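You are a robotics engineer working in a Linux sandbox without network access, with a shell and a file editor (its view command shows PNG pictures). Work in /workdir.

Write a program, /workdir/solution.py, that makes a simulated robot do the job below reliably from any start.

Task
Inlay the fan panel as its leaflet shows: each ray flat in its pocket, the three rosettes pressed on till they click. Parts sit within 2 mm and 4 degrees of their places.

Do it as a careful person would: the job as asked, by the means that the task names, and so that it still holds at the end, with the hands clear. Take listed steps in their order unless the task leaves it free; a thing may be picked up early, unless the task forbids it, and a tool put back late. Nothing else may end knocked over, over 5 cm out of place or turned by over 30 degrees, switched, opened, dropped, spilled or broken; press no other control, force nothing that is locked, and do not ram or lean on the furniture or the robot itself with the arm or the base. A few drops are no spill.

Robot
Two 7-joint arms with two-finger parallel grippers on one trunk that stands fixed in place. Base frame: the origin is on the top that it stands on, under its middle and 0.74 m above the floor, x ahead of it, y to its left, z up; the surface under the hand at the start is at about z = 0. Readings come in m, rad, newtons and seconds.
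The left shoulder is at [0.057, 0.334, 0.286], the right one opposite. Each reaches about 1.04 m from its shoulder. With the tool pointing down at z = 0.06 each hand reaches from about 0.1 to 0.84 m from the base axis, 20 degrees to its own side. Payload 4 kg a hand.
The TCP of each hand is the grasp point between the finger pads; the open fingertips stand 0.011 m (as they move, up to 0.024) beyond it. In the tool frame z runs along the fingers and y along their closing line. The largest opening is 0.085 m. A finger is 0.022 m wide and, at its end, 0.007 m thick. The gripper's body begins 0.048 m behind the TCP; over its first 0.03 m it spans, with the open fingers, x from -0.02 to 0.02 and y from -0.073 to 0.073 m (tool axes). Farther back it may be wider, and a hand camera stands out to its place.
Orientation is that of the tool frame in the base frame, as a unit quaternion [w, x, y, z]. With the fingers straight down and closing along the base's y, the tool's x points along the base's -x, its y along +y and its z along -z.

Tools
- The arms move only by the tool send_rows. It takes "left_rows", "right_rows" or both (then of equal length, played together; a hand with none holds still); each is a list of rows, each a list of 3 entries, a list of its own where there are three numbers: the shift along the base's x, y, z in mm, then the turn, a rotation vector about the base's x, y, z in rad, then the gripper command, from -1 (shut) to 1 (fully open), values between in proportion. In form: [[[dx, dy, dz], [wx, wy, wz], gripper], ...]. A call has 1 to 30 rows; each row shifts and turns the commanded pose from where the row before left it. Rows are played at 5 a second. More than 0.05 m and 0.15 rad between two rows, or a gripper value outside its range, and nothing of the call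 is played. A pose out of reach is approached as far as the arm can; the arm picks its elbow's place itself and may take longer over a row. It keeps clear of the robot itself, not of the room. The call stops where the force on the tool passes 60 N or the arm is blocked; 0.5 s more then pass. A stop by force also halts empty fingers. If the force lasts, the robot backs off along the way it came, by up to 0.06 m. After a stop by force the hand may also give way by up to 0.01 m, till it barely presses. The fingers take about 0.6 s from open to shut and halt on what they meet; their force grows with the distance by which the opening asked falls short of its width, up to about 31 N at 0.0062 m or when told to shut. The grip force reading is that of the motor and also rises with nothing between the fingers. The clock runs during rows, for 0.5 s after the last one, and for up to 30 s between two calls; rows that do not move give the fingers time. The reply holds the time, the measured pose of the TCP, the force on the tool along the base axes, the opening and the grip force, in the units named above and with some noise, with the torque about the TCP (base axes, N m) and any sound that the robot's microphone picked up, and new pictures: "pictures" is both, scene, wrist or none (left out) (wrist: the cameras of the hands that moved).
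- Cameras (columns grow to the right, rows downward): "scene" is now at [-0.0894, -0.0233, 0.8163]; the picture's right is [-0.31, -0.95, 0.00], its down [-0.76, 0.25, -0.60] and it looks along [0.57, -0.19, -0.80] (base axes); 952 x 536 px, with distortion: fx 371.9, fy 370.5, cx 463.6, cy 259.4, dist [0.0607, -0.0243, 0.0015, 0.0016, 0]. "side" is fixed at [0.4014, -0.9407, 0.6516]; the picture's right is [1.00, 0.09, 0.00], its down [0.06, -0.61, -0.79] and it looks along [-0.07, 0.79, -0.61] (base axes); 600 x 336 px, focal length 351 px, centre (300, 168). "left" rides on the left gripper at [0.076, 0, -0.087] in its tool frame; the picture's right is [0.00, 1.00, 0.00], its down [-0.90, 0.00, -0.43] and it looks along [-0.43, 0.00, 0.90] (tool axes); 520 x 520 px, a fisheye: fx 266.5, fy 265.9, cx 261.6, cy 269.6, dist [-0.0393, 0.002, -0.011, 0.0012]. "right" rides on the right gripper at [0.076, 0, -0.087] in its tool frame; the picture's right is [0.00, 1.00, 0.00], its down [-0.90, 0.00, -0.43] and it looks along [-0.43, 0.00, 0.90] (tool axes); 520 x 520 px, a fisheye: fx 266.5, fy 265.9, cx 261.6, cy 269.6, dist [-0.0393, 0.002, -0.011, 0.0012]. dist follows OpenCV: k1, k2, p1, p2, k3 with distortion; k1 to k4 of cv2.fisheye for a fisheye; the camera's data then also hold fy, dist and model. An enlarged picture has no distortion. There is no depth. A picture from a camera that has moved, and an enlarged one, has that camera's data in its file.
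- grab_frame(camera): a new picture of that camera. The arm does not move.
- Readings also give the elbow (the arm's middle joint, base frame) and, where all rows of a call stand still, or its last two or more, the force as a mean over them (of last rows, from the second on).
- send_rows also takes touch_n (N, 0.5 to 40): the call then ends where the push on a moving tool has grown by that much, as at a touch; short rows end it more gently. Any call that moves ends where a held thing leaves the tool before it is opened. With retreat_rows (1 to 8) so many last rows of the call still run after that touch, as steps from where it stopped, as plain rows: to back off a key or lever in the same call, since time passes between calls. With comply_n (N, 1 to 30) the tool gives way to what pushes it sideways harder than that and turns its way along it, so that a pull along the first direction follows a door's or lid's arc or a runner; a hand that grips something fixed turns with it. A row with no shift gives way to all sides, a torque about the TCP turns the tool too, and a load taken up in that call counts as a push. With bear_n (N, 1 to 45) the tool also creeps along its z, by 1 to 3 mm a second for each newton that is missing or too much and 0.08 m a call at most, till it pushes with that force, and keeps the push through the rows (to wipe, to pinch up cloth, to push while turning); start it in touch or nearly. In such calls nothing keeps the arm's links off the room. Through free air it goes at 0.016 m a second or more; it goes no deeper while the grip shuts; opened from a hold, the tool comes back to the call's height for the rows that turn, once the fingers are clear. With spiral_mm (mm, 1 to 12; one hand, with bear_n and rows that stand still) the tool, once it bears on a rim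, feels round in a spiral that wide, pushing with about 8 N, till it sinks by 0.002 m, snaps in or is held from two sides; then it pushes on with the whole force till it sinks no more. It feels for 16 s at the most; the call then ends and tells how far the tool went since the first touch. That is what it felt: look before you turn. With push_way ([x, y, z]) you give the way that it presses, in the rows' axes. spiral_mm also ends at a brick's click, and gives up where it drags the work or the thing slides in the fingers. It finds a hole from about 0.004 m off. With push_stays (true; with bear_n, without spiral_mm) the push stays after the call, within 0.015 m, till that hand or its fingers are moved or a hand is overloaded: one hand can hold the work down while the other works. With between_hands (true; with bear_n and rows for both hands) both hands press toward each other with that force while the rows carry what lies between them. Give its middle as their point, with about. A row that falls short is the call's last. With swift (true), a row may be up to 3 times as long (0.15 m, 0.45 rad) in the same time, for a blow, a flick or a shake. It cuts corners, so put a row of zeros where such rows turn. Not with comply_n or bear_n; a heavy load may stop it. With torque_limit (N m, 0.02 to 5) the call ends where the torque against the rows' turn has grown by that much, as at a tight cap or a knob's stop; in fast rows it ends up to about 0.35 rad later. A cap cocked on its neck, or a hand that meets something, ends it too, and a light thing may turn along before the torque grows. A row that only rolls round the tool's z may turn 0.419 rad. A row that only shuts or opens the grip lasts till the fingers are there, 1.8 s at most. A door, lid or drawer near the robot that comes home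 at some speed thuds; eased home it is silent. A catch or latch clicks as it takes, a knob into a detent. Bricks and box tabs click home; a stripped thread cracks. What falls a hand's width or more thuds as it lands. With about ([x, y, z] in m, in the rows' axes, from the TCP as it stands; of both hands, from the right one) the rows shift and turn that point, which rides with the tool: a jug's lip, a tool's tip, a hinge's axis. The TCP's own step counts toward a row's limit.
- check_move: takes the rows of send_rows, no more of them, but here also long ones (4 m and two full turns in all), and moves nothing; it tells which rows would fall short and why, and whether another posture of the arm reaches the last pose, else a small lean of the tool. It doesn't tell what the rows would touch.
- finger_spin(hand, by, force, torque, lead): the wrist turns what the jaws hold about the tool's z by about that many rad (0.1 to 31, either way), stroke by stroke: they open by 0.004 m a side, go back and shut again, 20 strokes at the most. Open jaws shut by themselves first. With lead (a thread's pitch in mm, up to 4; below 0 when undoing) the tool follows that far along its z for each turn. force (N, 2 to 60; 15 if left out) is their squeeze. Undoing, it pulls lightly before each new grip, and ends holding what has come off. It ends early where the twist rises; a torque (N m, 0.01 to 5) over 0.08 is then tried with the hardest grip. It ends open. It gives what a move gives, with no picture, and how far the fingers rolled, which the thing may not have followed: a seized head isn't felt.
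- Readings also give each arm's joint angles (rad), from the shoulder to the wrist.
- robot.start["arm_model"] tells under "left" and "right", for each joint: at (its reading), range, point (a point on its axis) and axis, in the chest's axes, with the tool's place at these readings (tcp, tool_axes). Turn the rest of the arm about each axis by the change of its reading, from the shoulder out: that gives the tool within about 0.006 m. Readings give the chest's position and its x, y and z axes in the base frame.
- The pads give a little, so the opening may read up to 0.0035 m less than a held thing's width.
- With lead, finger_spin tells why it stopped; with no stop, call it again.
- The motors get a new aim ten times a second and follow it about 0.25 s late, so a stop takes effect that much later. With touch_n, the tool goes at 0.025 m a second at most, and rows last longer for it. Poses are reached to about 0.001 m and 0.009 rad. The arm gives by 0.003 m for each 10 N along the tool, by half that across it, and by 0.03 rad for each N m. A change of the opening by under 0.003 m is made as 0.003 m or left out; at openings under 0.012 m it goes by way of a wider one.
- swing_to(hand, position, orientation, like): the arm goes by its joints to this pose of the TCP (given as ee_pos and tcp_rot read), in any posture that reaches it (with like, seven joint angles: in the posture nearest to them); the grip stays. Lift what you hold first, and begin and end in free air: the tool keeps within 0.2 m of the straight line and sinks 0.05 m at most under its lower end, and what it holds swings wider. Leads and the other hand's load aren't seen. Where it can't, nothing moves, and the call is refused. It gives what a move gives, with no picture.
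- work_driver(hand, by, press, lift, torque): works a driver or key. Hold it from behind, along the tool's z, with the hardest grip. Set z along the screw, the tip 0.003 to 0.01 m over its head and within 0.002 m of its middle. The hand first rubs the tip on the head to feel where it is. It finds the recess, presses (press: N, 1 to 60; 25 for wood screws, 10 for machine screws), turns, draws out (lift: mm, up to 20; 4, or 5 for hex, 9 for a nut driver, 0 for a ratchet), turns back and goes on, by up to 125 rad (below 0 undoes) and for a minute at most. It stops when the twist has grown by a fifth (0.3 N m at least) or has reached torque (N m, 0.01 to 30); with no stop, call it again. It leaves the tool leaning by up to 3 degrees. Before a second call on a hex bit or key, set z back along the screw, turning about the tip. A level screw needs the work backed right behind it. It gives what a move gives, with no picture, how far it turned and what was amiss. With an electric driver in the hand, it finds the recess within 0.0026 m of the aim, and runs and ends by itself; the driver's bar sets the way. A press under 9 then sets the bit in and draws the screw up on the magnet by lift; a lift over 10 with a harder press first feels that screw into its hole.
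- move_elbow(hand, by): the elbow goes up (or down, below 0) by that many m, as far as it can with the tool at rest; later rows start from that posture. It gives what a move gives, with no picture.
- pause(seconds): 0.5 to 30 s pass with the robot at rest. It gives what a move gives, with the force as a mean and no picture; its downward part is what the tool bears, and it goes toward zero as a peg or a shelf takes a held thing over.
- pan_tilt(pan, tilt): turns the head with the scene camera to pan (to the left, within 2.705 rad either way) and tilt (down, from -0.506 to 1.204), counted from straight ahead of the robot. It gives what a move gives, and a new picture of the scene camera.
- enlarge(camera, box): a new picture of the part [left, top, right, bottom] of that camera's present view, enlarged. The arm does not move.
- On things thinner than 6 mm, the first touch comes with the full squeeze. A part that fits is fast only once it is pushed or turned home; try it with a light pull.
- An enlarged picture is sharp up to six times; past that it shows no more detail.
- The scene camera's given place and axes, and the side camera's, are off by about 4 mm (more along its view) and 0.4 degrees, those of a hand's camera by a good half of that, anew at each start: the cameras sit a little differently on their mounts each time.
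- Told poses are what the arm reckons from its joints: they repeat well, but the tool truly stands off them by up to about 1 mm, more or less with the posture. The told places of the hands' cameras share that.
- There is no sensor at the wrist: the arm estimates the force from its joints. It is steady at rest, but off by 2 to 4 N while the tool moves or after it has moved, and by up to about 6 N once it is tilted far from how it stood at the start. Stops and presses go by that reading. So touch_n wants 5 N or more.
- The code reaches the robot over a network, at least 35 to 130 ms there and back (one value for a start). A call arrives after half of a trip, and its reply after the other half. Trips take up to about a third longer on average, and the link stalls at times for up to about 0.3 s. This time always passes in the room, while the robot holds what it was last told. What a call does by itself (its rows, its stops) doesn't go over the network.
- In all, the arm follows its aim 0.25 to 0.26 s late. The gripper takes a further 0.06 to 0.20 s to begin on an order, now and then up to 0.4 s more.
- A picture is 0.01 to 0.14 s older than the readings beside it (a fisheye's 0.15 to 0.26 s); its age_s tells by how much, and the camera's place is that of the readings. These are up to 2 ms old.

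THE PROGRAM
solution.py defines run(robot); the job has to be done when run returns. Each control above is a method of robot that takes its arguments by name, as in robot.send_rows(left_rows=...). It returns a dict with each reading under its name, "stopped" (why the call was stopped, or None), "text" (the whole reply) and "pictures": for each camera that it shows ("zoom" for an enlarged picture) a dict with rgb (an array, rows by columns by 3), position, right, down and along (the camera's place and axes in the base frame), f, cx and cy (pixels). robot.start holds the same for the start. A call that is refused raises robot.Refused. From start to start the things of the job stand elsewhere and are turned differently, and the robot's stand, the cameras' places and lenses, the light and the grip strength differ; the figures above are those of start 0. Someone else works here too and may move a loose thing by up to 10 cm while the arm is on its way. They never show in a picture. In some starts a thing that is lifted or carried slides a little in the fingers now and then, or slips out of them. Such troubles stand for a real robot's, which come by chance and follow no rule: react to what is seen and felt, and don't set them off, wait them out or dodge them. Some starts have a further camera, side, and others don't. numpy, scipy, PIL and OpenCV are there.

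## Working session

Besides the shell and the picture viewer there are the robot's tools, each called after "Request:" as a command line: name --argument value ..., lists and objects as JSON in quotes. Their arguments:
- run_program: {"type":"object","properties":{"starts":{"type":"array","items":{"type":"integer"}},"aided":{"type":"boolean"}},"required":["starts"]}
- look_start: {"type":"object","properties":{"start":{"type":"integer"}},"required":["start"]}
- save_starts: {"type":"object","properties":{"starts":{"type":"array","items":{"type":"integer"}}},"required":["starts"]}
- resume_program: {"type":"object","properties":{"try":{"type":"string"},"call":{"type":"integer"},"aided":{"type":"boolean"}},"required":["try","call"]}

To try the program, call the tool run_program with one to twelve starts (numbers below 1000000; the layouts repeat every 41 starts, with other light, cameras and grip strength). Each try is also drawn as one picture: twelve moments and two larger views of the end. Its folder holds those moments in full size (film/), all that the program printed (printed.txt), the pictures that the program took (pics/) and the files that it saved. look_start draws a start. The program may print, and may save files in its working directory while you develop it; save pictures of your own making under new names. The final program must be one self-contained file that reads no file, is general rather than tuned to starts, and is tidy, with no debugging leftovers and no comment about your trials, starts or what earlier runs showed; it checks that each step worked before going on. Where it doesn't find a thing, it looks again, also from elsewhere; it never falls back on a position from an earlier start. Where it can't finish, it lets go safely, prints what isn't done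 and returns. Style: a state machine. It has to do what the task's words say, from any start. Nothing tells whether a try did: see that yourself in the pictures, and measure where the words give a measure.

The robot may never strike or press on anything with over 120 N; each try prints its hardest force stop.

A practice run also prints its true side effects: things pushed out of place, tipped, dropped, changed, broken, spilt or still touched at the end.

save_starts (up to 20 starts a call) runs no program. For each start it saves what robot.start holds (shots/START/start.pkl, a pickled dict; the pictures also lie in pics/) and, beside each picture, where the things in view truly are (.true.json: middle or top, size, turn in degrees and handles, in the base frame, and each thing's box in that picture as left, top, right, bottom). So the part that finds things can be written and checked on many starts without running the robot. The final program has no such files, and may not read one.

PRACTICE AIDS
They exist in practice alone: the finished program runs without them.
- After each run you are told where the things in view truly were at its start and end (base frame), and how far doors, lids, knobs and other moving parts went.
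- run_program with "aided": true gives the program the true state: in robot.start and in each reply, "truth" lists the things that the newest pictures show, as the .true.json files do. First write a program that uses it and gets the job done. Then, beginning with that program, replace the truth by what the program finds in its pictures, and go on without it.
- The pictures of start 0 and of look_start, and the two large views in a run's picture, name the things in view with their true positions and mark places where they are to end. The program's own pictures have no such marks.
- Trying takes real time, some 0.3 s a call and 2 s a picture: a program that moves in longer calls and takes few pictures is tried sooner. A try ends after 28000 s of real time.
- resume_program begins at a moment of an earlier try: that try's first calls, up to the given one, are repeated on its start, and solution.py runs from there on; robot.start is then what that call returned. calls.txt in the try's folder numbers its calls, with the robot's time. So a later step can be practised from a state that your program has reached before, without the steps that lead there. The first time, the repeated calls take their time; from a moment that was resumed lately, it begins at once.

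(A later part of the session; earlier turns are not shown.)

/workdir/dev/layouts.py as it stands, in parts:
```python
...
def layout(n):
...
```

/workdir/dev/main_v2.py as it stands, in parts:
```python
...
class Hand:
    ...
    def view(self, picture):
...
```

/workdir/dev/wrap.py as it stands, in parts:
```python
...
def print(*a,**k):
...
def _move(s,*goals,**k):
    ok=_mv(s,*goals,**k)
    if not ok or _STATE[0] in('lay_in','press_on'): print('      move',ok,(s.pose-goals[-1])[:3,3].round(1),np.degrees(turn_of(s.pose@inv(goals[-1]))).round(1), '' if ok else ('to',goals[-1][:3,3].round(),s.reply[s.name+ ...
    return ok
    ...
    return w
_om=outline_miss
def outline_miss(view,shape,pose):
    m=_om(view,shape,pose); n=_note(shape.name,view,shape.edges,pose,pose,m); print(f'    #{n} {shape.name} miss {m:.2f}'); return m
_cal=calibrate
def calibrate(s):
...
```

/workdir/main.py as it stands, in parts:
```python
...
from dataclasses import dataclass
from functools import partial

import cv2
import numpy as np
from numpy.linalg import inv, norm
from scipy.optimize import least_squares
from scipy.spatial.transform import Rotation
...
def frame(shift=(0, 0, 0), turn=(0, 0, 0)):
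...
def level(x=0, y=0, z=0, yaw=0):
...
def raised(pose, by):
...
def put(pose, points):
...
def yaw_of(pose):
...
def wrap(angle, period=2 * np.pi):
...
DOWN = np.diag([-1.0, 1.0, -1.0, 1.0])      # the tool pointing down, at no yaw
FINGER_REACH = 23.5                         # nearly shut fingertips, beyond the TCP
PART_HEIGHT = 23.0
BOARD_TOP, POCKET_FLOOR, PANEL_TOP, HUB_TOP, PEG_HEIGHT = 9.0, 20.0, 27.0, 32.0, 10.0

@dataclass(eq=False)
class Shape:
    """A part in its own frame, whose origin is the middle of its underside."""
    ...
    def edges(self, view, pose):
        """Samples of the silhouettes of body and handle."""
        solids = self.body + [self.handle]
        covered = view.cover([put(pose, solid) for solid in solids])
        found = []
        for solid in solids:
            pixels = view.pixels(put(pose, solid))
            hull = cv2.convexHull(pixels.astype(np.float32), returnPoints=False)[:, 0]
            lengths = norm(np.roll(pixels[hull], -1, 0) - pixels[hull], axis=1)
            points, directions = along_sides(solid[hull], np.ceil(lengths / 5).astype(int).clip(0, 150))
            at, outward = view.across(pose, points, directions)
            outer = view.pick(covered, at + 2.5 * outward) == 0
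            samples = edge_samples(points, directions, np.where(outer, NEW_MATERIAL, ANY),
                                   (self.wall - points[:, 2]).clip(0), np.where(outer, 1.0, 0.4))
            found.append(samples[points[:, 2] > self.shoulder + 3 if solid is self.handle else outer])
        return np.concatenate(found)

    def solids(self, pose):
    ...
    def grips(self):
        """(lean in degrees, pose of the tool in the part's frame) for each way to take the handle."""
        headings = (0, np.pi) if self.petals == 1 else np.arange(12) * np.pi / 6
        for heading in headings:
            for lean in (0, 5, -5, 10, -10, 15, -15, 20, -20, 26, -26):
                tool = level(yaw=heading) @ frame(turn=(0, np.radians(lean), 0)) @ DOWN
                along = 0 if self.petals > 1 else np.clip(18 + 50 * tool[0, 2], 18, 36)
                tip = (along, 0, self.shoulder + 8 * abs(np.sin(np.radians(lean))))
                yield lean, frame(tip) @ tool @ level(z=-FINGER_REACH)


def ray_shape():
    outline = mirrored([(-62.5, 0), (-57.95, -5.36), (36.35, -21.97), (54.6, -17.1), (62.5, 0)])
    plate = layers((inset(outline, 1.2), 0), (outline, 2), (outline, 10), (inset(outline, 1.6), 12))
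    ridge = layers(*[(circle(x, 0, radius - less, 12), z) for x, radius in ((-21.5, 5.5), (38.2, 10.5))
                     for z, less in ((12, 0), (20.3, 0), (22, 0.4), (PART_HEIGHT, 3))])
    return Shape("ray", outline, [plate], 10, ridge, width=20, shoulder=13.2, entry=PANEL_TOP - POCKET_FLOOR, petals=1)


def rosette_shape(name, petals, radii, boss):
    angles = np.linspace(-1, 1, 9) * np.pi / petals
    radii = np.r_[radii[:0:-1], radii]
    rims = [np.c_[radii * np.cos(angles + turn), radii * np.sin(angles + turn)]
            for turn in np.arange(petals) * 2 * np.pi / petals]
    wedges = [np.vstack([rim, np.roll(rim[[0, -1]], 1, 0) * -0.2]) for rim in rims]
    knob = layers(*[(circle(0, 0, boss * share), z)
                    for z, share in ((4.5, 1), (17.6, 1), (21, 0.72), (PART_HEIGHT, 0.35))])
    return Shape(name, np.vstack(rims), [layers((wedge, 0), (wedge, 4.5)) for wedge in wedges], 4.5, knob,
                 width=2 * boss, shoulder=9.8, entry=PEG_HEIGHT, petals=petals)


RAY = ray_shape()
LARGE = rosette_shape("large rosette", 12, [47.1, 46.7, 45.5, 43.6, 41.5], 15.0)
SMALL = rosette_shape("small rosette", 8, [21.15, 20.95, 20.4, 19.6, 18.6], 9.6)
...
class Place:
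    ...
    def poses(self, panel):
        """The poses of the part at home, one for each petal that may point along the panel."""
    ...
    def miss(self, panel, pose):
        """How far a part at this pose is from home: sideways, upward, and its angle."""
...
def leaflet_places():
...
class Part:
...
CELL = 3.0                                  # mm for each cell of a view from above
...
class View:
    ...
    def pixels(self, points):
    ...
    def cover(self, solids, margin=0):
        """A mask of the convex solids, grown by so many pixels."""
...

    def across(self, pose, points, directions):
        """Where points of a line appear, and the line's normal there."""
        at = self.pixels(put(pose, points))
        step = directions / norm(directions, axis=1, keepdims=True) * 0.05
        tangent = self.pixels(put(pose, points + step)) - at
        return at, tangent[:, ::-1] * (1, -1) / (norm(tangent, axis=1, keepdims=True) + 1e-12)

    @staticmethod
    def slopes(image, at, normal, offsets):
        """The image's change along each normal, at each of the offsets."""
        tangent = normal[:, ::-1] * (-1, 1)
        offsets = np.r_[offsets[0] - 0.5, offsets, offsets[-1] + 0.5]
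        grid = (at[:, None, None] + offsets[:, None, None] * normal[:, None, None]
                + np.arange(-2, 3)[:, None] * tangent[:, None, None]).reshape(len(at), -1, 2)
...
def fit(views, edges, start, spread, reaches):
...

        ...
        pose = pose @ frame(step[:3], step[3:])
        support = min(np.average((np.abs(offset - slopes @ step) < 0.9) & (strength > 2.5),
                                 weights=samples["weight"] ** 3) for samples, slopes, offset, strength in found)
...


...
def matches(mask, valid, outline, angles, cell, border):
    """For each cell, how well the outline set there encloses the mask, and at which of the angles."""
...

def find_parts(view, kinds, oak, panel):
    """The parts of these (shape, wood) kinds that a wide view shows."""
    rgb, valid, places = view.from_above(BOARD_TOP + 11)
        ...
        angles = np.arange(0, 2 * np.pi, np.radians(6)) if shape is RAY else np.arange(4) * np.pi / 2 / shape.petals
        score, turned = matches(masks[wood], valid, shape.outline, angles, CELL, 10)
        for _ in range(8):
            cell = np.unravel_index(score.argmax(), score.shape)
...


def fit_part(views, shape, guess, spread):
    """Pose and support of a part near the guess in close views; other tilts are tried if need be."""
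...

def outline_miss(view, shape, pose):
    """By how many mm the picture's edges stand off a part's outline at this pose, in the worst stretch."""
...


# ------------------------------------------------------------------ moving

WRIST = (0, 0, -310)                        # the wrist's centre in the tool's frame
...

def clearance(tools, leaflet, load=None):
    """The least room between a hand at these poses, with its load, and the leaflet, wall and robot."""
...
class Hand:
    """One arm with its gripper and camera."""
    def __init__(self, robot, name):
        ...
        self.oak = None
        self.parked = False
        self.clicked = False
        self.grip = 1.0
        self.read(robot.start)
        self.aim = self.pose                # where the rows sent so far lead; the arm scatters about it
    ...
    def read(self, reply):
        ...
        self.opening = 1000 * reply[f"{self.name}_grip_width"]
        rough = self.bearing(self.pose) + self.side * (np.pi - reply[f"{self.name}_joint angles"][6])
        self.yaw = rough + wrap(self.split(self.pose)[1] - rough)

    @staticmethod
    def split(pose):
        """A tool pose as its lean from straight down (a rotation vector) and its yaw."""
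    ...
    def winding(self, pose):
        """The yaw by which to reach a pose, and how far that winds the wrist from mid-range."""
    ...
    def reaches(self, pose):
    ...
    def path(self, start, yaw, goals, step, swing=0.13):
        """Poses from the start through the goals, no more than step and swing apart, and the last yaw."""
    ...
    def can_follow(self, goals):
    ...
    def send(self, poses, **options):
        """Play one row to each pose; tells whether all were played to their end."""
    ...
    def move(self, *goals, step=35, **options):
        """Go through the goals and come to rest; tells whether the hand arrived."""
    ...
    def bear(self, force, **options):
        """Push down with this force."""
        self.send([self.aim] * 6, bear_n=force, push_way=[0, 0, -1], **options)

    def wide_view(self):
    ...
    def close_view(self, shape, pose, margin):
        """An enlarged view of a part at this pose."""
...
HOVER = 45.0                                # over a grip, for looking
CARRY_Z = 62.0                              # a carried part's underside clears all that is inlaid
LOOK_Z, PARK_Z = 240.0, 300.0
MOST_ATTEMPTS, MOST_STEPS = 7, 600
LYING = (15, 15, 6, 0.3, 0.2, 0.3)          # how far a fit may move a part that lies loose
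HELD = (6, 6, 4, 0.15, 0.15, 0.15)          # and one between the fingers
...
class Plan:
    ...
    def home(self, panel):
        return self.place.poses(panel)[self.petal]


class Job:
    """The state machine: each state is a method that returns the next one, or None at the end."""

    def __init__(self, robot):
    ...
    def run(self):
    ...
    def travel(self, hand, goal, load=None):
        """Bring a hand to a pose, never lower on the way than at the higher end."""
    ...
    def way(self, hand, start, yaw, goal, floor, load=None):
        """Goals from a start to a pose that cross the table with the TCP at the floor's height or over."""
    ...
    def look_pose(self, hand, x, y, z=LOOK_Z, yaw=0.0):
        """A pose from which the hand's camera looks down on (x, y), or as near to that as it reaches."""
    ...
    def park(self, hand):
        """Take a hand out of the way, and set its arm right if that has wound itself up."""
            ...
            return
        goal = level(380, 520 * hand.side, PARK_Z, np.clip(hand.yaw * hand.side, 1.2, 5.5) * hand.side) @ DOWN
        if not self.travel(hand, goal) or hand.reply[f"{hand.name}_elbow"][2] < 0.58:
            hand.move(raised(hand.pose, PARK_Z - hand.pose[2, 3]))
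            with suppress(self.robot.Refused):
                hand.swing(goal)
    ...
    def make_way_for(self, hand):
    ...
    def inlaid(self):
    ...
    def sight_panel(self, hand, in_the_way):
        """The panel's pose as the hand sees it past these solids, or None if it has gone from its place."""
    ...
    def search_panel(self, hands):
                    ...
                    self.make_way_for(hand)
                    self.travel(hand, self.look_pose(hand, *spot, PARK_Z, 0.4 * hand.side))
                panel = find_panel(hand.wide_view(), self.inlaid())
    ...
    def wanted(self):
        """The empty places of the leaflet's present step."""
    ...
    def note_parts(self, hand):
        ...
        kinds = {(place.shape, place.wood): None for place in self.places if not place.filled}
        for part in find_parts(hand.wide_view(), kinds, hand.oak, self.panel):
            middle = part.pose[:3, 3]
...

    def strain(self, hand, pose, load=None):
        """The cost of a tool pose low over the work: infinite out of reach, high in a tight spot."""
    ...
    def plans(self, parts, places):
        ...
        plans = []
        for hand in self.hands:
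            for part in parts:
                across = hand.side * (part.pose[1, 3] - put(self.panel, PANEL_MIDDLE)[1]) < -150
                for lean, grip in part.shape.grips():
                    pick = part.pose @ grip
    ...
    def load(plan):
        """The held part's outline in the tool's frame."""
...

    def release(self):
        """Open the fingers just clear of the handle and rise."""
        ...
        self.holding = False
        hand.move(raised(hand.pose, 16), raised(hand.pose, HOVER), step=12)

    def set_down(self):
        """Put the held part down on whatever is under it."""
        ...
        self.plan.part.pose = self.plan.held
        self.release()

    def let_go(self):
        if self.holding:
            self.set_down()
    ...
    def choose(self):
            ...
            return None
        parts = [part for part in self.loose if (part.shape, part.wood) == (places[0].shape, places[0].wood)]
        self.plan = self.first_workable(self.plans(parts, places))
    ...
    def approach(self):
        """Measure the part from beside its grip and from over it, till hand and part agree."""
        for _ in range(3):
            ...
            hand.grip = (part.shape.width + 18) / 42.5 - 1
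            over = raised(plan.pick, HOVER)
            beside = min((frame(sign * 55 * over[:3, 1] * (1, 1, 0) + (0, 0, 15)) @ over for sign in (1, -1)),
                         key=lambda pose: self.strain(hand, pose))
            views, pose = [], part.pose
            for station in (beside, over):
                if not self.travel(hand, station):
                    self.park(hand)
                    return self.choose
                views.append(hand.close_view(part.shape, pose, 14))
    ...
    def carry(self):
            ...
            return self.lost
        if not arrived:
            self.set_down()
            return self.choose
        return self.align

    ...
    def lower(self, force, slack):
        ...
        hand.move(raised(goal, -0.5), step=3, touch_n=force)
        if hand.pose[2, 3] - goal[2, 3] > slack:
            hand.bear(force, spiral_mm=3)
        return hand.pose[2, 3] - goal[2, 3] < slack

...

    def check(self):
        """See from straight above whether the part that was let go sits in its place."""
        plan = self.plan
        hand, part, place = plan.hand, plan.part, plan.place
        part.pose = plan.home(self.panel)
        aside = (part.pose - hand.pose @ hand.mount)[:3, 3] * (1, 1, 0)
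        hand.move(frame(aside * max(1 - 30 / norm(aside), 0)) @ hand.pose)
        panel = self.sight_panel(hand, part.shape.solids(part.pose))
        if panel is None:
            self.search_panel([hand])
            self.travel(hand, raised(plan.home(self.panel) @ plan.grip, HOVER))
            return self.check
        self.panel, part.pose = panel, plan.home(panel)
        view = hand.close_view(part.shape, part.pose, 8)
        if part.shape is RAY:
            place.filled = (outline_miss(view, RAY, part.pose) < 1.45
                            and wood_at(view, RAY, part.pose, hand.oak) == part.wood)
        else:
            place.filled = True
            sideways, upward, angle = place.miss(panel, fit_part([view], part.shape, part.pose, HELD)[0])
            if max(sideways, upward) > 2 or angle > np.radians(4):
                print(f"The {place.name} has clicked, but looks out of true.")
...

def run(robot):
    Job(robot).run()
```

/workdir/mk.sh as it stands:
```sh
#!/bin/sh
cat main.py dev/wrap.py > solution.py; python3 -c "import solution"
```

```bash
cd /workdir && cp main.py dev/main_v3.py && python3 - <<'E'
import re
s=open('main.py').read()
def rep(a,b,n=1):
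    global s
    assert s.count(a)==n,(s.count(a),a)
    s=s.replace(a,b)
rep("from scipy.optimize import least_squares","from scipy.optimize import least_squares, linear_sum_assignment")
rep("""FINGER_REACH = 23.5                         # nearly shut fingertips, beyond the TCP
""","""FINGERTIP = np.array([(-11, 0, 24), (11, 0, 24)], float)      # its corners when shut, in the tool's frame
LEANS = (0, 5, -5, 10, -10, 15, -15, 20, -20, 26, -26, 32, 38, 44)      # degrees; the camera rises with them
""")
rep("""            for lean in (0, 5, -5, 10, -10, 15, -15, 20, -20, 26, -26):
                tool = level(yaw=heading) @ frame(turn=(0, np.radians(lean), 0)) @ DOWN
                along = 0 if self.petals > 1 else np.clip(18 + 50 * tool[0, 2], 18, 36)
                tip = (along, 0, self.shoulder + 8 * abs(np.sin(np.radians(lean))))
                yield lean, frame(tip) @ tool @ level(z=-FINGER_REACH)
""","""            for lean in LEANS:
                tool = level(yaw=heading) @ frame(turn=(0, np.radians(lean), 0)) @ DOWN
                along = 0 if self.petals > 1 else np.clip(18 + 50 * tool[0, 2], 18, 36)
                yield lean, tips_at(tool, along, self.shoulder)
""")
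rep("""@dataclass(eq=False)
class Shape:""",'''def tips_at(tool, x, z):
    """The tool, shifted till its shut fingertips stand over (x, 0) and reach down to z."""
    tips = put(tool, FINGERTIP)
    return frame((x - tips[:, 0].mean(), -tips[:, 1].mean(), z - tips[:, 2].min())) @ tool


@dataclass(eq=False)
class Shape:''')
rep("shoulder=13.2","shoulder=12.5")
rep("shoulder=9.8","shoulder=9.0")
rep("points[:, 2] > self.shoulder + 3 if","points[:, 2] > self.shoulder + 4 if")
# support tolerance
rep("(np.abs(offset - slopes @ step) < 0.9) & (strength > 2.5)","(np.abs(offset - slopes @ step) < 0.9 * len(views)) & (strength > 2.5)")
# masking of inlaid parts
rep('''def find_parts(view, kinds, oak, panel):
    """The parts of these (shape, wood) kinds that a wide view shows."""''','''def find_parts(view, kinds, oak, panel, inlaid):
    """The loose parts of these (shape, wood) kinds that a wide view shows."""''')
rep("""        score, turned = matches(masks[wood], valid, shape.outline, angles, CELL, 10)
""","""        alike = [solid for place in inlaid if place.wood == wood for solid in place.shape.solids(panel @ place.pose)]
        taken = view.pick(view.cover(alike), view.pixels(places).reshape(-1, 2)).reshape(valid.shape)
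        score, turned = matches(masks[wood], valid * (1 - taken), shape.outline, angles, CELL, 10)
""")
i=s.index("def outline_miss"); j=s.index("# ------------------------------------------------------------------ moving")
s=s[:i]+s[j:]
rep("""        for part in find_parts(hand.wide_view(), kinds, hand.oak, self.panel):""","""        for part in find_parts(hand.wide_view(), kinds, hand.oak, self.panel, self.inlaid()):""")
# hand
rep("""        self.parked = False
        self.clicked = False
""","""        self.parked = False
        self.clicked = False
        self.shunned = []                   # poses that the arm fell short of
""")
rep("""        rough = self.bearing(self.pose) + self.side * (np.pi - reply[f"{self.name}_joint angles"][6])
        self.yaw = rough + wrap(self.split(self.pose)[1] - rough)
""","""        self.push = reply[f"{self.name}_wrist_force"][2]
        joints, bearing = reply[f"{self.name}_joint angles"], self.bearing(self.pose)
        rough = bearing + self.side * (np.pi - joints[6])
        self.yaw = rough + wrap(self.split(self.pose)[1] - rough)
        self.twisted = abs(joints[0] + self.side * bearing) > 1.2
""")
rep('''        """Push down with this force."""
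        self.send([self.aim] * 6, bear_n=force, push_way=[0, 0, -1], **options)
''','''        """Push down with this force, then ease off till the hand barely presses."""
        self.send([self.aim] * 6, bear_n=force, push_way=[0, 0, -1], **options)
        depth = self.pose[2, 3]
        for _ in range(5):
            if self.push < 3 or self.pose[2, 3] > depth + 0.7:
                break
            self.send([raised(self.aim, 0.28 * self.push)] * 3)
            self.aim = self.pose
''')
rep("""def clearance(tools""",'''def wrists_apart(a, b):
    return norm(put(a, WRIST) - put(b, WRIST))


def clearance(tools''')
rep("""        goal = level(380, 520 * hand.side, PARK_Z, np.clip(hand.yaw * hand.side, 1.2, 5.5) * hand.side) @ DOWN
        if not self.travel(hand, goal) or hand.reply[f"{hand.name}_elbow"][2] < 0.58:
            hand.move(raised(hand.pose, PARK_Z - hand.pose[2, 3]))
""","""        goal = level(400, 570 * hand.side, PARK_Z, np.clip(hand.yaw * hand.side, 1.3, 5.5) * hand.side) @ DOWN
        if not self.travel(hand, goal) or hand.twisted:
            hand.move(raised(hand.pose, PARK_Z - hand.pose[2, 3]))
""")
rep("LOOK_Z, PARK_Z = 240.0, 300.0","LOOK_Z, PARK_Z, SEARCH_Z = 240.0, 260.0, 300.0")
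rep("self.look_pose(hand, *spot, PARK_Z, 0.4 * hand.side)","self.look_pose(hand, *spot, SEARCH_Z, 0.4 * hand.side)")
i=s.index("    def strain(self"); j=s.index("    @staticmethod\n    def load(")
s=s[:i]+'''    def strain(self, hand, pose):
        """The cost of a tool pose low over the work: infinite out of reach, high in a tight spot."""
        if not (hand.reaches(pose) and hand.reaches(raised(pose, HOVER))):
            return np.inf
        x, y, _ = put(pose, WRIST)
        crossing = np.clip(-hand.side * y / 100 - 1.5, 0, 1) * (7 + 0.25 * max(290 - x, 0))
        return (60 * max(hand.winding(pose)[1] - 2.5, 0) ** 2 + 1.5 * max(15 - clearance([pose], self.leaflet), 0)
                + crossing + 25 * sum(wrists_apart(pose, other) < 70 for other in hand.shunned))

    def plans(self, parts, places):
        """The ways to bring one of the parts to one of the places, the easiest first.

        A way also costs what it leaves for the other parts and places.
        """
        plans, least = [], np.full((len(parts), len(places)), 3 * MOST_COST)
        for hand, (row, part) in product(self.hands, enumerate(parts)):
            for lean, grip in part.shape.grips():
                pick = part.pose @ grip
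                cost = self.strain(hand, pick) + abs(lean) + 0.5 * max(-lean, 0)
                cost += 2 * (part.shape is RAY and grip[0, 0] > 0) + 0.3 * abs(hand.winding(pick)[0] - hand.yaw)
                for column, place in enumerate(places) if cost < MOST_COST else ():
                    for petal, home in enumerate(place.poses(self.panel)):
                        turn = abs(hand.winding(home @ grip)[0] - hand.winding(pick)[0])
                        total = cost + self.strain(hand, home @ grip) + turn
                        if total < MOST_COST:
                            plans.append(Plan(hand, part, place, grip, petal, total))
                            least[row, column] = min(least[row, column], total)
        for plan in plans:
            rest = np.delete(np.delete(least, parts.index(plan.part), 0), places.index(plan.place), 1)
            plan.cost = 1.05 * plan.cost + rest[linear_sum_assignment(rest)].sum()
        return sorted(plans, key=lambda plan: plan.cost)

    def stations(self, plan):
        """The poses from which to measure a part: over its grip, and first from beside it if it is a ray."""
        over = raised(plan.pick, HOVER)
        beside = min((frame(sign * 55 * over[:3, 1] * (1, 1, 0) + (0, 0, 15)) @ over for sign in (1, -1)),
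                     key=partial(self.strain, plan.hand))
        return [beside, over] if plan.part.shape is RAY and self.strain(plan.hand, beside) < MOST_COST else [over]

    def first_workable(self, plans):
        """The first plan whose whole way the arm can follow, or None."""
        refused = []
        for plan in plans:
            hand, end = plan.hand, plan.home(self.panel) @ plan.grip
            if any(other is hand and min(wrists_apart(pose, plan.pick), wrists_apart(pose, end)) < 25
                   for other, pose in refused):
                continue
            self.make_way_for(hand)
            stations = self.stations(plan)
            fetch = self.way(hand, hand.pose, hand.yaw, stations[0], 105) + stations[1:] + [plan.pick]
            yaw = hand.path(hand.pose, hand.yaw, fetch, 400, 0.8)[1]
            bring = self.way(hand, plan.pick, yaw, end, CARRY_Z + plan.grip[2, 3], self.load(plan))
            if hand.can_follow(fetch + bring + [plan.touch(self.panel)]):
                return plan
            refused.append((hand, end if hand.can_follow(fetch) else plan.pick))
            if len(refused) == 40:
                break
        return None

'''+s[j:]
rep("from functools import partial\n","from functools import partial\nfrom itertools import product\n")
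rep("MOST_ATTEMPTS, MOST_STEPS = 7, 600","MOST_ATTEMPTS, MOST_STEPS, MOST_COST = 7, 600, 100.0")
rep("""        return self.place.poses(panel)[self.petal]
""",'''        return self.place.poses(panel)[self.petal]

    def touch(self, panel):
        """The tool's pose with its shut fingertips on the middle of the part at home."""
        return self.home(panel) @ tips_at(self.grip, 0, PART_HEIGHT)
''')
rep("""        parts = [part for part in self.loose if (part.shape""","""        for hand in self.hands:
            if hand.twisted:
                self.park(hand)
        parts = [part for part in self.loose if (part.shape""")
rep('''        """Measure the part from beside its grip and from over it, till hand and part agree."""''','''        """Measure the part from close by, till hand and part agree."""''')
rep("""            over = raised(plan.pick, HOVER)
            beside = min((frame(sign * 55 * over[:3, 1] * (1, 1, 0) + (0, 0, 15)) @ over for sign in (1, -1)),
                         key=lambda pose: self.strain(hand, pose))
            views, pose = [], part.pose
            for station in (beside, over):
                if not self.travel(hand, station):
""","""            views, pose = [], part.pose
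            for station in self.stations(plan):
                if not self.travel(hand, station):
                    hand.shunned += [station, plan.pick]
""")
rep("""        if not arrived:
            self.set_down()
""","""        if not arrived:
            hand.shunned.append(home @ plan.grip)
            self.set_down()
""")
rep("""        hand.move(raised(hand.pose, 16), raised(hand.pose, HOVER), step=12)
""","""        hand.move(raised(hand.pose, 16), raised(hand.pose, height), step=12)
""")
rep("    def release(self):","    def release(self, height=HOVER):")
rep("""        if hand.pose[2, 3] - goal[2, 3] > slack:
            hand.bear(force, spiral_mm=3)
""","""        for options in ({}, {"spiral_mm": 3}):
            if hand.pose[2, 3] - goal[2, 3] > slack:
                hand.bear(force, **options)
""")
rep("""        self.release()
        return self.check

    def press_on""","""        self.release(24)
        return self.press_flat

    def press_flat(self):
        \"\"\"Press on the ray's ridge with the shut fingers; its height tells whether the ray lies flat.\"\"\"
        plan = self.plan
        hand, touch = plan.hand, plan.touch(self.panel)
        plan.part.pose = plan.home(self.panel)
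        hand.grip = -1.0
        hand.move(raised(touch, 12))
        hand.move(raised(touch, -5), step=4, touch_n=6)
        plan.place.filled = abs(hand.pose[2, 3] - touch[2, 3]) < 1.7
        hand.move(raised(touch, 30))
        return self.tick_off

    def press_on""")
i=s.index("    def check(self)"); j=s.index("def run(robot)")
s=s[:i]+'''    def check(self):
        """See whether the rosette that was let go sits true on its peg."""
        plan = self.plan
        hand, part, place = plan.hand, plan.part, plan.place
        place.filled, part.pose = True, plan.home(self.panel)
        panel = self.sight_panel(hand, part.shape.solids(part.pose))
        pose, support = fit_part([hand.close_view(part.shape, part.pose, 8)], part.shape, part.pose, HELD)
        if panel is not None and support > 0.55:
            sideways, upward, angle = place.miss(panel, pose)
            if max(sideways, upward) > 2 or angle > np.radians(4):
                print(f"The {place.name} has clicked, but looks out of true.")
        return self.tick_off

    def tick_off(self):
        if self.plan.place.filled:
            self.loose.remove(self.plan.part)
            self.searches = 0
        return self.choose


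'''+s[j:]
open('main.py','w').write(s)
w=open('dev/wrap.py').read()
i=w.index("_om=outline_miss"); j=w.index("_cal=calibrate")
w=w[:i]+w[j:]
w=w.replace("in('lay_in','press_on')","in('lay_in','press_on','press_flat')")
open('dev/wrap.py','w').write(w)
E
./mk.sh
cat > dev/t_plan.py <<'E'
import sys; sys.path.insert(0,'/workdir'); sys.path.insert(0,'/workdir/dev')
import pickle, time, numpy as np
from layouts import layout
from main import *
def world(n):
    L=layout(n)
    p=[t for t in L if t['name']=='fan panel'][0]; lf=[t for t in L if 'leaflet' in t['name']]
    panel=level(*(1000*np.array(p['centre'][:2])),0,np.radians(p['yaw']))@level(0,-61,0)
    leaf=np.r_[1000*np.array(lf[0]['centre'][:2])-(97,0),0] if lf else np.array([523,0,0.])
    parts=[]
    for t in L:
        nm=t['name']
        if nm.endswith(('ray','rosette')):
            sh=RAY if nm.endswith('ray') else LARGE if nm.startswith('large') else SMALL
            wood=nm.split()[0] if sh is RAY else 'cherry' if sh is LARGE else 'walnut'
            parts.append((sh.name,wood,1000*t['centre'][0],1000*t['centre'][1],1000*t['centre'][2]-11.5,np.radians(t['yaw'])))
    return panel,leaf,parts
if __name__=='__main__':
    class R:
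        start=pickle.load(open('/workdir/shots/0/start.pkl','rb'))
    rng=np.random.default_rng(0); shake=float(sys.argv[1]) if len(sys.argv)>1 else 0
    SH={s.name:s for s in (RAY,LARGE,SMALL)}
    for n in range(41):
        job=Job(R); job.panel,job.leaflet,parts=world(n); t0=time.time()
        job.loose=[]
        for s,w,x,y,z,a in parts:
            for _ in range(100):
                r,b=shake*np.sqrt(rng.random()),rng.random()*7; X,Y=x+r*np.cos(b),y+r*np.sin(b)
                if np.hypot(X-60,abs(Y)-330)>120: break
            job.loose.append(Part(SH[s],w,level(X,Y,z,a+(shake>0)*rng.uniform(-.7,.7))))
        out=[]
        while job.wanted() if any(not p.filled for p in job.places) else False:
            places=job.wanted(); ps=[p for p in job.loose if (p.shape,p.wood)==(places[0].shape,places[0].wood)]
            pl=job.plans(ps,places)
            if not pl:
                out.append(f'NONE{[(p.shape.name,p.pose[:2,3].round().tolist(),round(np.degrees(yaw_of(p.pose)))) for p in ps]}'); 
                for p in places: p.filled=True
                continue
            p=pl[0]; p.place.filled=True; job.loose.remove(p.part)
            own=job.plans([p.part],[p.place])[0].cost/1.05
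            out.append(f"{p.hand.name[0]}{np.degrees(norm(Hand.split(p.pick)[0])):.0f}"+(f"({own:.0f})" if own>30 else ''))
        print(n,' '.join(out),f'{time.time()-t0:.0f}s',flush=True)
E
python3 dev/t_plan.py
```

```text
0 r0 l0 l0 r0 r10 l0 l0 r0 l0 r10 l0 l15 3s
1 r0 r0 l0 l0 r5 l0 l0 r0 r32(38) r0 l0 r20 3s
2 l0 r0 l0 r0 l0 l0 l0 r0 r15 r0 l0 l15 4s
3 r0 l0 l0 l0 r20 l0 r0 l20 r0 r15 l5 l15 2s
4 l0 r0 l0 l0 r32(33) l0 r0 l10 r5 r0 l0 l15 3s
5 l0 r0 l0 r0 r0 r0 l0 r0 l0 r0 l0 l0 4s
6 l0 l0 r5 r0 r10 l0 l0 l0 r0(40) r0 l0 l10 3s
7 l0 r0 l0 r0 l0 l0 l0 r0 r15 r0 l0 l10 4s
8 l0 l0 r0 l0 r20 l0 r0 l20 r0 r15 l5 l20 2s
9 r0 l0 l0 r0 r10 l0 r0 l0 l0 r5 l0 l0 3s
10 l0 r0 l0 r5 r10 l0 r0 l0 l0 r0 l0 l15 3s
11 l0 r0 l0 r0 r10 l0 l0 r0 l0 r5 l0 l5 3s
12 r0 l0 l0 r0 r0 l0 l0 r0 l0 r0 l0 l15 3s
13 r0 r0 l0 r0 l5 l0 l0 r0 l5 r0 l0 l5 4s
14 r0 r0 l0 r0 l5 l0 l0 r0 l5 r0 l0 l10 3s
15 l0 l0 r0 r0 r0 l0 r0 r0 l0 r0 l0 l10 3s
16 r0 r0 l0 r0 l0 l0 r0 l0 l15 r0 l0 l10 4s
17 l0 r0 l0 r0 r10 l0 r0 l0 l0 r5 l0 l10 3s
18 l0 r0 l0 r0 r0 l0 r0 r0 l0 r15 l0 l10 2s
19 r0 r0 l0 r0 l5 l0 l0 r0 l5 r0 l0 l10 3s
20 l0 l0 r15(31) l0 r20 r0 l0 l20 r0 r20 l0 l15 2s
21 r0 l0 l0 r0 l5 l0 l0 r0 l5 r0 l0 l15 3s
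22 l0 l0 r0 r0 r10 l0 l0 r0 l0 r0 l0 l15 3s
23 r0 l0 l0 r0 r10 l0 l0 r0 l0 r0 l0 l0 4s
24 r0 r0 l10 r0 r0 r0 l0 l0 l10 r0 l0 l10 4s
25 r0 l0 l0 r0 r10 l0 l0 r0 l0 r0 l0 l15 3s
26 l0 l0 r0 r0 r0 l0 r0 r0 l0 r20 l0 l10 3s
27 l0 l0 r0 r0 r0 l0 r0 l10 r10 r10 l0 l5 3s
28 l0 r0 l0 r0 r10 r0 l0 l0 l0 r0 l0 l10 3s
29 l0 r0 l0 r0 r10 l0 l0 r0 l0 r5 l0 l10 3s
30 r0 r0 r0 r0 r0 r0 l0 l0 l5 r0 l0 l0 4s
31 r0 l0 r0 r0 r0 l0 l0 r0 l5 r0 l0 l10 3s
32 l0 r0 r5 r0 r0 l0 l0 r0 l0 r0 l0 l20 3s
33 r0 r0 l0 r0 l5 l0 r0 l0 l5 r5 l0 r10 3s
34 r0 l0 l0 l0 r10 l0 r0 r0 l0(32) r5 l0 l20 3s
35 l0 l0 r0 r0 r10 l0 r0 l5 l0 r0 l0 l15 3s
36 l0 r0 l0 r0 r10 l0 l0 r0 l0 r0 l0 l10 4s
37 l0 l0 r0 r0 r10 l0 l0 r0 l0 r0 l0 l5 4s
38 l0 l0 r5 l0 r32(33) l0 r0 l10 r5 l15 l0 l20 2s
39 l0 l0 r0 r0 r0 l0 r0 r0 l0 r0 l0 l10 3s
40 r0 r0 l0 r0 r0 l0 l0 r0 r10 r0 l0 r10 4s
```

```bash
cd /workdir && cat > dev/mkplan.py <<'E'
import sys; sys.path.insert(0,'/workdir/dev')
from t_plan import *
shake=float(sys.argv[1]); rng=np.random.default_rng(int(sys.argv[2])); W=[]
for n in range(41):
    panel,leaf,parts=world(n); ps=[]
    for s,w,x,y,z,a in parts:
        for _ in range(100):
            r,b=shake*np.sqrt(rng.random()),rng.random()*7; X,Y=x+r*np.cos(b),y+r*np.sin(b)
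            if np.hypot(X-60,abs(Y)-330)>120 and (X<leaf[0]-40 or abs(Y-leaf[1])>250 or shake==0): break
        ps.append((s,w,round(X),round(Y),round(z),round(float(a+(shake>0)*rng.uniform(-.7,.7)),2)))
    W.append(([round(float(v),3) for v in (*panel[:2,3],yaw_of(panel))],[float(v) for v in leaf],[tuple(float(v) if not isinstance(v,str) else v for v in p) for p in ps]))
open('/workdir/solution.py','w').write(open('/workdir/main.py').read()+f'\nW={W!r}\n'+'''
def run(robot):
    job=Job(robot); SH={s.name:s for s in (RAY,LARGE,SMALL)}
    for h in job.hands: job.park(h)
    cnt=[0]; cf=Hand.can_follow
    def can(s,g): cnt[0]+=1; return cf(s,g)
    Hand.can_follow=can
    f=open('plan.txt','w')
    for n,(p,leaf,parts) in enumerate(W):
        job.places=leaflet_places(); job.panel=level(p[0],p[1],0,p[2]); job.leaflet=np.array(leaf)
        job.loose=[Part(SH[s],w,level(x,y,z,a)) for s,w,x,y,z,a in parts]; out=[]
        while any(not p.filled for p in job.places):
            places=job.wanted(); ps=[p for p in job.loose if (p.shape,p.wood)==(places[0].shape,places[0].wood)]
            cnt[0]=0; p=job.first_workable(job.plans(ps,places))
            if p is None:
                out.append(f'NONE[{cnt[0]}]{[(p.shape.name,p.pose[:2,3].round().tolist(),round(np.degrees(yaw_of(p.pose)))) for p in ps]}{[p.name for p in places]}')
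                for p in places: p.filled=True
                continue
            p.place.filled=True; job.loose.remove(p.part)
            own=job.plans([p.part],[p.place])[0].cost/1.05; lean=np.degrees(norm(Hand.split(p.pick)[0]))
            if lean>21 or cnt[0]>1 or own>30: out.append(f"{p.hand.name[0]}{lean:.0f}{p.part.pose[:2,3].round().astype(int).tolist()}"+(f"({own:.0f})" if own>30 else '')+(f"[{cnt[0]}]" if cnt[0]>1 else ''))
        print(n,' '.join(out),file=f,flush=True)
''')
E
python3 dev/mkplan.py 0 0
```

```text
(no output)
```

Request:
resume_program --try "017_start5" --call 1

```text
start 5: the program ran to its end; ended at 229 s after 517 calls; force stops 0; side effects: none; picture: runs/022_start5/film.png
truly, at the start (base frame, m): fan panel middle [0.301, -0.004, 0.021], turned 170.0 degrees; walnut ray middle [0.355, 0.29, 0.021], turned -90.0 degrees; lime ray middle [0.245, -0.283, 0.021], turned 90.0 degrees; cherry ray middle [0.235, 0.29, 0.021], turned -90.0 degrees; lime ray middle [0.415, 0.29, 0.021], turned 90.0 degrees; walnut ray middle [0.385, -0.283, 0.021], turned 90.0 degrees; lime ray middle [0.479, -0.351, 0.021], turned -104.0 degrees; cherry ray middle [0.315, -0.283, 0.021], turned -90.0 degrees; lime ray middle [0.295, 0.29, 0.021], turned 90.0 degrees; walnut ray middle [0.475, 0.29, 0.021], turned -90.0 degrees; large rosette middle [0.348, -0.418, 0.02], turned -19.0 degrees; small rosette middle [0.392, 0.411, 0.02], turned -173.0 degrees; small rosette middle [0.318, 0.39, 0.02], turned -93.0 degrees; duster middle [0.557, 0.542, 0.018], its own corners [[0.616, 0.599, 0.003], [0.659, 0.522, 0.007], [0.42, 0.49, 0.001], [0.588, 0.615, 0.009]], 31% lying open; fan panel leaflet middle [0.623, -0.043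, 0.133], turned -90.0 degrees; ray board middle [0.355, 0.335, 0.005], turned -90.0 degrees
truly, at the end (base frame, m): fan panel middle [0.301, -0.004, 0.021], turned 170.0 degrees; walnut ray middle [0.355, 0.29, 0.021], turned -90.0 degrees; lime ray middle [0.245, -0.283, 0.021], turned 90.0 degrees; cherry ray middle [0.235, 0.29, 0.021], turned -90.0 degrees; lime ray middle [0.415, 0.29, 0.021], turned 90.0 degrees; walnut ray middle [0.385, -0.283, 0.021], turned 90.0 degrees; lime ray middle [0.479, -0.351, 0.021], turned -104.0 degrees; cherry ray middle [0.315, -0.283, 0.021], turned -90.0 degrees; lime ray middle [0.295, 0.29, 0.021], turned 90.0 degrees; walnut ray middle [0.475, 0.29, 0.021], turned -90.0 degrees; large rosette middle [0.348, -0.418, 0.02], turned -19.0 degrees; small rosette middle [0.392, 0.411, 0.02], turned -173.0 degrees; small rosette middle [0.318, 0.39, 0.02], turned -93.0 degrees; orange t-shirt middle [0.291, 0.577, 0.043], its own corners (two of the hem, then the upper outer ends) [[0.3, 0.483, 0.004], [0.274, 0.587, 0.002], [0.419, 0.497, 0.011], [0.225, 0.512, 0.001]], the middle of its top edge [0.324, 0.687, 0.004], 12% lying open; duster middle [0.557, 0.542, 0.018], its own corners [[0.616, 0.599, 0.003], [0.659, 0.522, 0.007], [0.42, 0.49, 0.001], [0.588, 0.615, 0.009]], 31% lying open; ray board middle [0.355, 0.335, 0.005], turned -90.0 degrees
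```

```bash
cd /workdir && awk 'NF>1' runs/022_start5/plan.txt; python3 dev/mkplan.py 100 1
```

```text
1 r32[195, -433](38)
4 r32[185, 340](33) l26[245, 340][3]
6 r0[536, -321](40)
13 l10[245, -383][3]
14 l10[245, -383][3]
19 l10[245, -383][3]
20 r15[556, -283](30)
21 l10[245, -383][3]
30 l10[245, -383][3]
31 l10[245, -383][3]
32 l10[211, -367][5]
33 l10[245, -383][3]
34 l0[195, -333](33)
38 r32[185, 340](33) r15[245, 340][3]
```

Request:
resume_program --try "017_start5" --call 1

```text
start 5: the program ran to its end; ended at 223 s after 544 calls; force stops 0; side effects: none; picture: runs/023_start5/film.png
truly, at the start (base frame, m): fan panel middle [0.301, -0.004, 0.021], turned 170.0 degrees; walnut ray middle [0.355, 0.29, 0.021], turned -90.0 degrees; lime ray middle [0.245, -0.283, 0.021], turned 90.0 degrees; cherry ray middle [0.235, 0.29, 0.021], turned -90.0 degrees; lime ray middle [0.415, 0.29, 0.021], turned 90.0 degrees; walnut ray middle [0.385, -0.283, 0.021], turned 90.0 degrees; lime ray middle [0.479, -0.351, 0.021], turned -104.0 degrees; cherry ray middle [0.315, -0.283, 0.021], turned -90.0 degrees; lime ray middle [0.295, 0.29, 0.021], turned 90.0 degrees; walnut ray middle [0.475, 0.29, 0.021], turned -90.0 degrees; large rosette middle [0.348, -0.418, 0.02], turned -19.0 degrees; small rosette middle [0.392, 0.411, 0.02], turned -173.0 degrees; small rosette middle [0.318, 0.39, 0.02], turned -93.0 degrees; duster middle [0.557, 0.542, 0.018], its own corners [[0.616, 0.599, 0.003], [0.659, 0.522, 0.007], [0.42, 0.49, 0.001], [0.588, 0.615, 0.009]], 31% lying open; fan panel leaflet middle [0.623, -0.043, 0.133], turned -90.0 degrees; ray board middle [0.355, 0.335, 0.005], turned -90.0 degrees
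truly, at the end (base frame, m): fan panel middle [0.301, -0.004, 0.021], turned 170.0 degrees; walnut ray middle [0.355, 0.29, 0.021], turned -90.0 degrees; lime ray middle [0.245, -0.283, 0.021], turned 90.0 degrees; cherry ray middle [0.235, 0.29, 0.021], turned -90.0 degrees; lime ray middle [0.415, 0.29, 0.021], turned 90.0 degrees; walnut ray middle [0.385, -0.283, 0.021], turned 90.0 degrees; lime ray middle [0.479, -0.351, 0.021], turned -104.0 degrees; cherry ray middle [0.315, -0.283, 0.021], turned -90.0 degrees; lime ray middle [0.295, 0.29, 0.021], turned 90.0 degrees; walnut ray middle [0.475, 0.29, 0.021], turned -90.0 degrees; large rosette middle [0.348, -0.418, 0.02], turned -19.0 degrees; small rosette middle [0.392, 0.411, 0.02], turned -173.0 degrees; small rosette middle [0.318, 0.39, 0.02], turned -93.0 degrees; orange t-shirt middle [0.291, 0.577, 0.043], its own corners (two of the hem, then the upper outer ends) [[0.3, 0.483, 0.004], [0.274, 0.587, 0.002], [0.419, 0.497, 0.011], [0.225, 0.512, 0.001]], the middle of its top edge [0.324, 0.687, 0.004], 12% lying open; duster middle [0.557, 0.542, 0.018], its own corners [[0.616, 0.599, 0.003], [0.659, 0.522, 0.007], [0.42, 0.49, 0.001], [0.588, 0.615, 0.009]], 31% lying open; ray board middle [0.355, 0.335, 0.005], turned -90.0 degrees
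```

```bash
cd /workdir && awk 'NF>1' runs/023_start5/plan.txt
```

```text
4 l32[212, 372][5]
5 r26[175, 278]
7 r26[173, -370](35)
8 r10[236, 317][3]
11 l5[240, -341][3]
12 r32[200, -373](36)[3]
14 NONE[16][('ray', [176.0, -366.0], 105)]['lime ray in pocket 4']
15 l26[200, -278]
16 r38[223, -423](40)[5] r20[181, -381](33)
17 l10[212, -376][5]
18 l32[198, 372](33)[3]
20 r32[589, -264](40) l26[194, 367](31)
21 l32[157, -418](44)[9]
26 r26[173, -395](31)
38 r26[214, 306] r15[185, 378](32)[7]
```

```bash
cd /workdir && ./mk.sh
```

```text
(no output)
```

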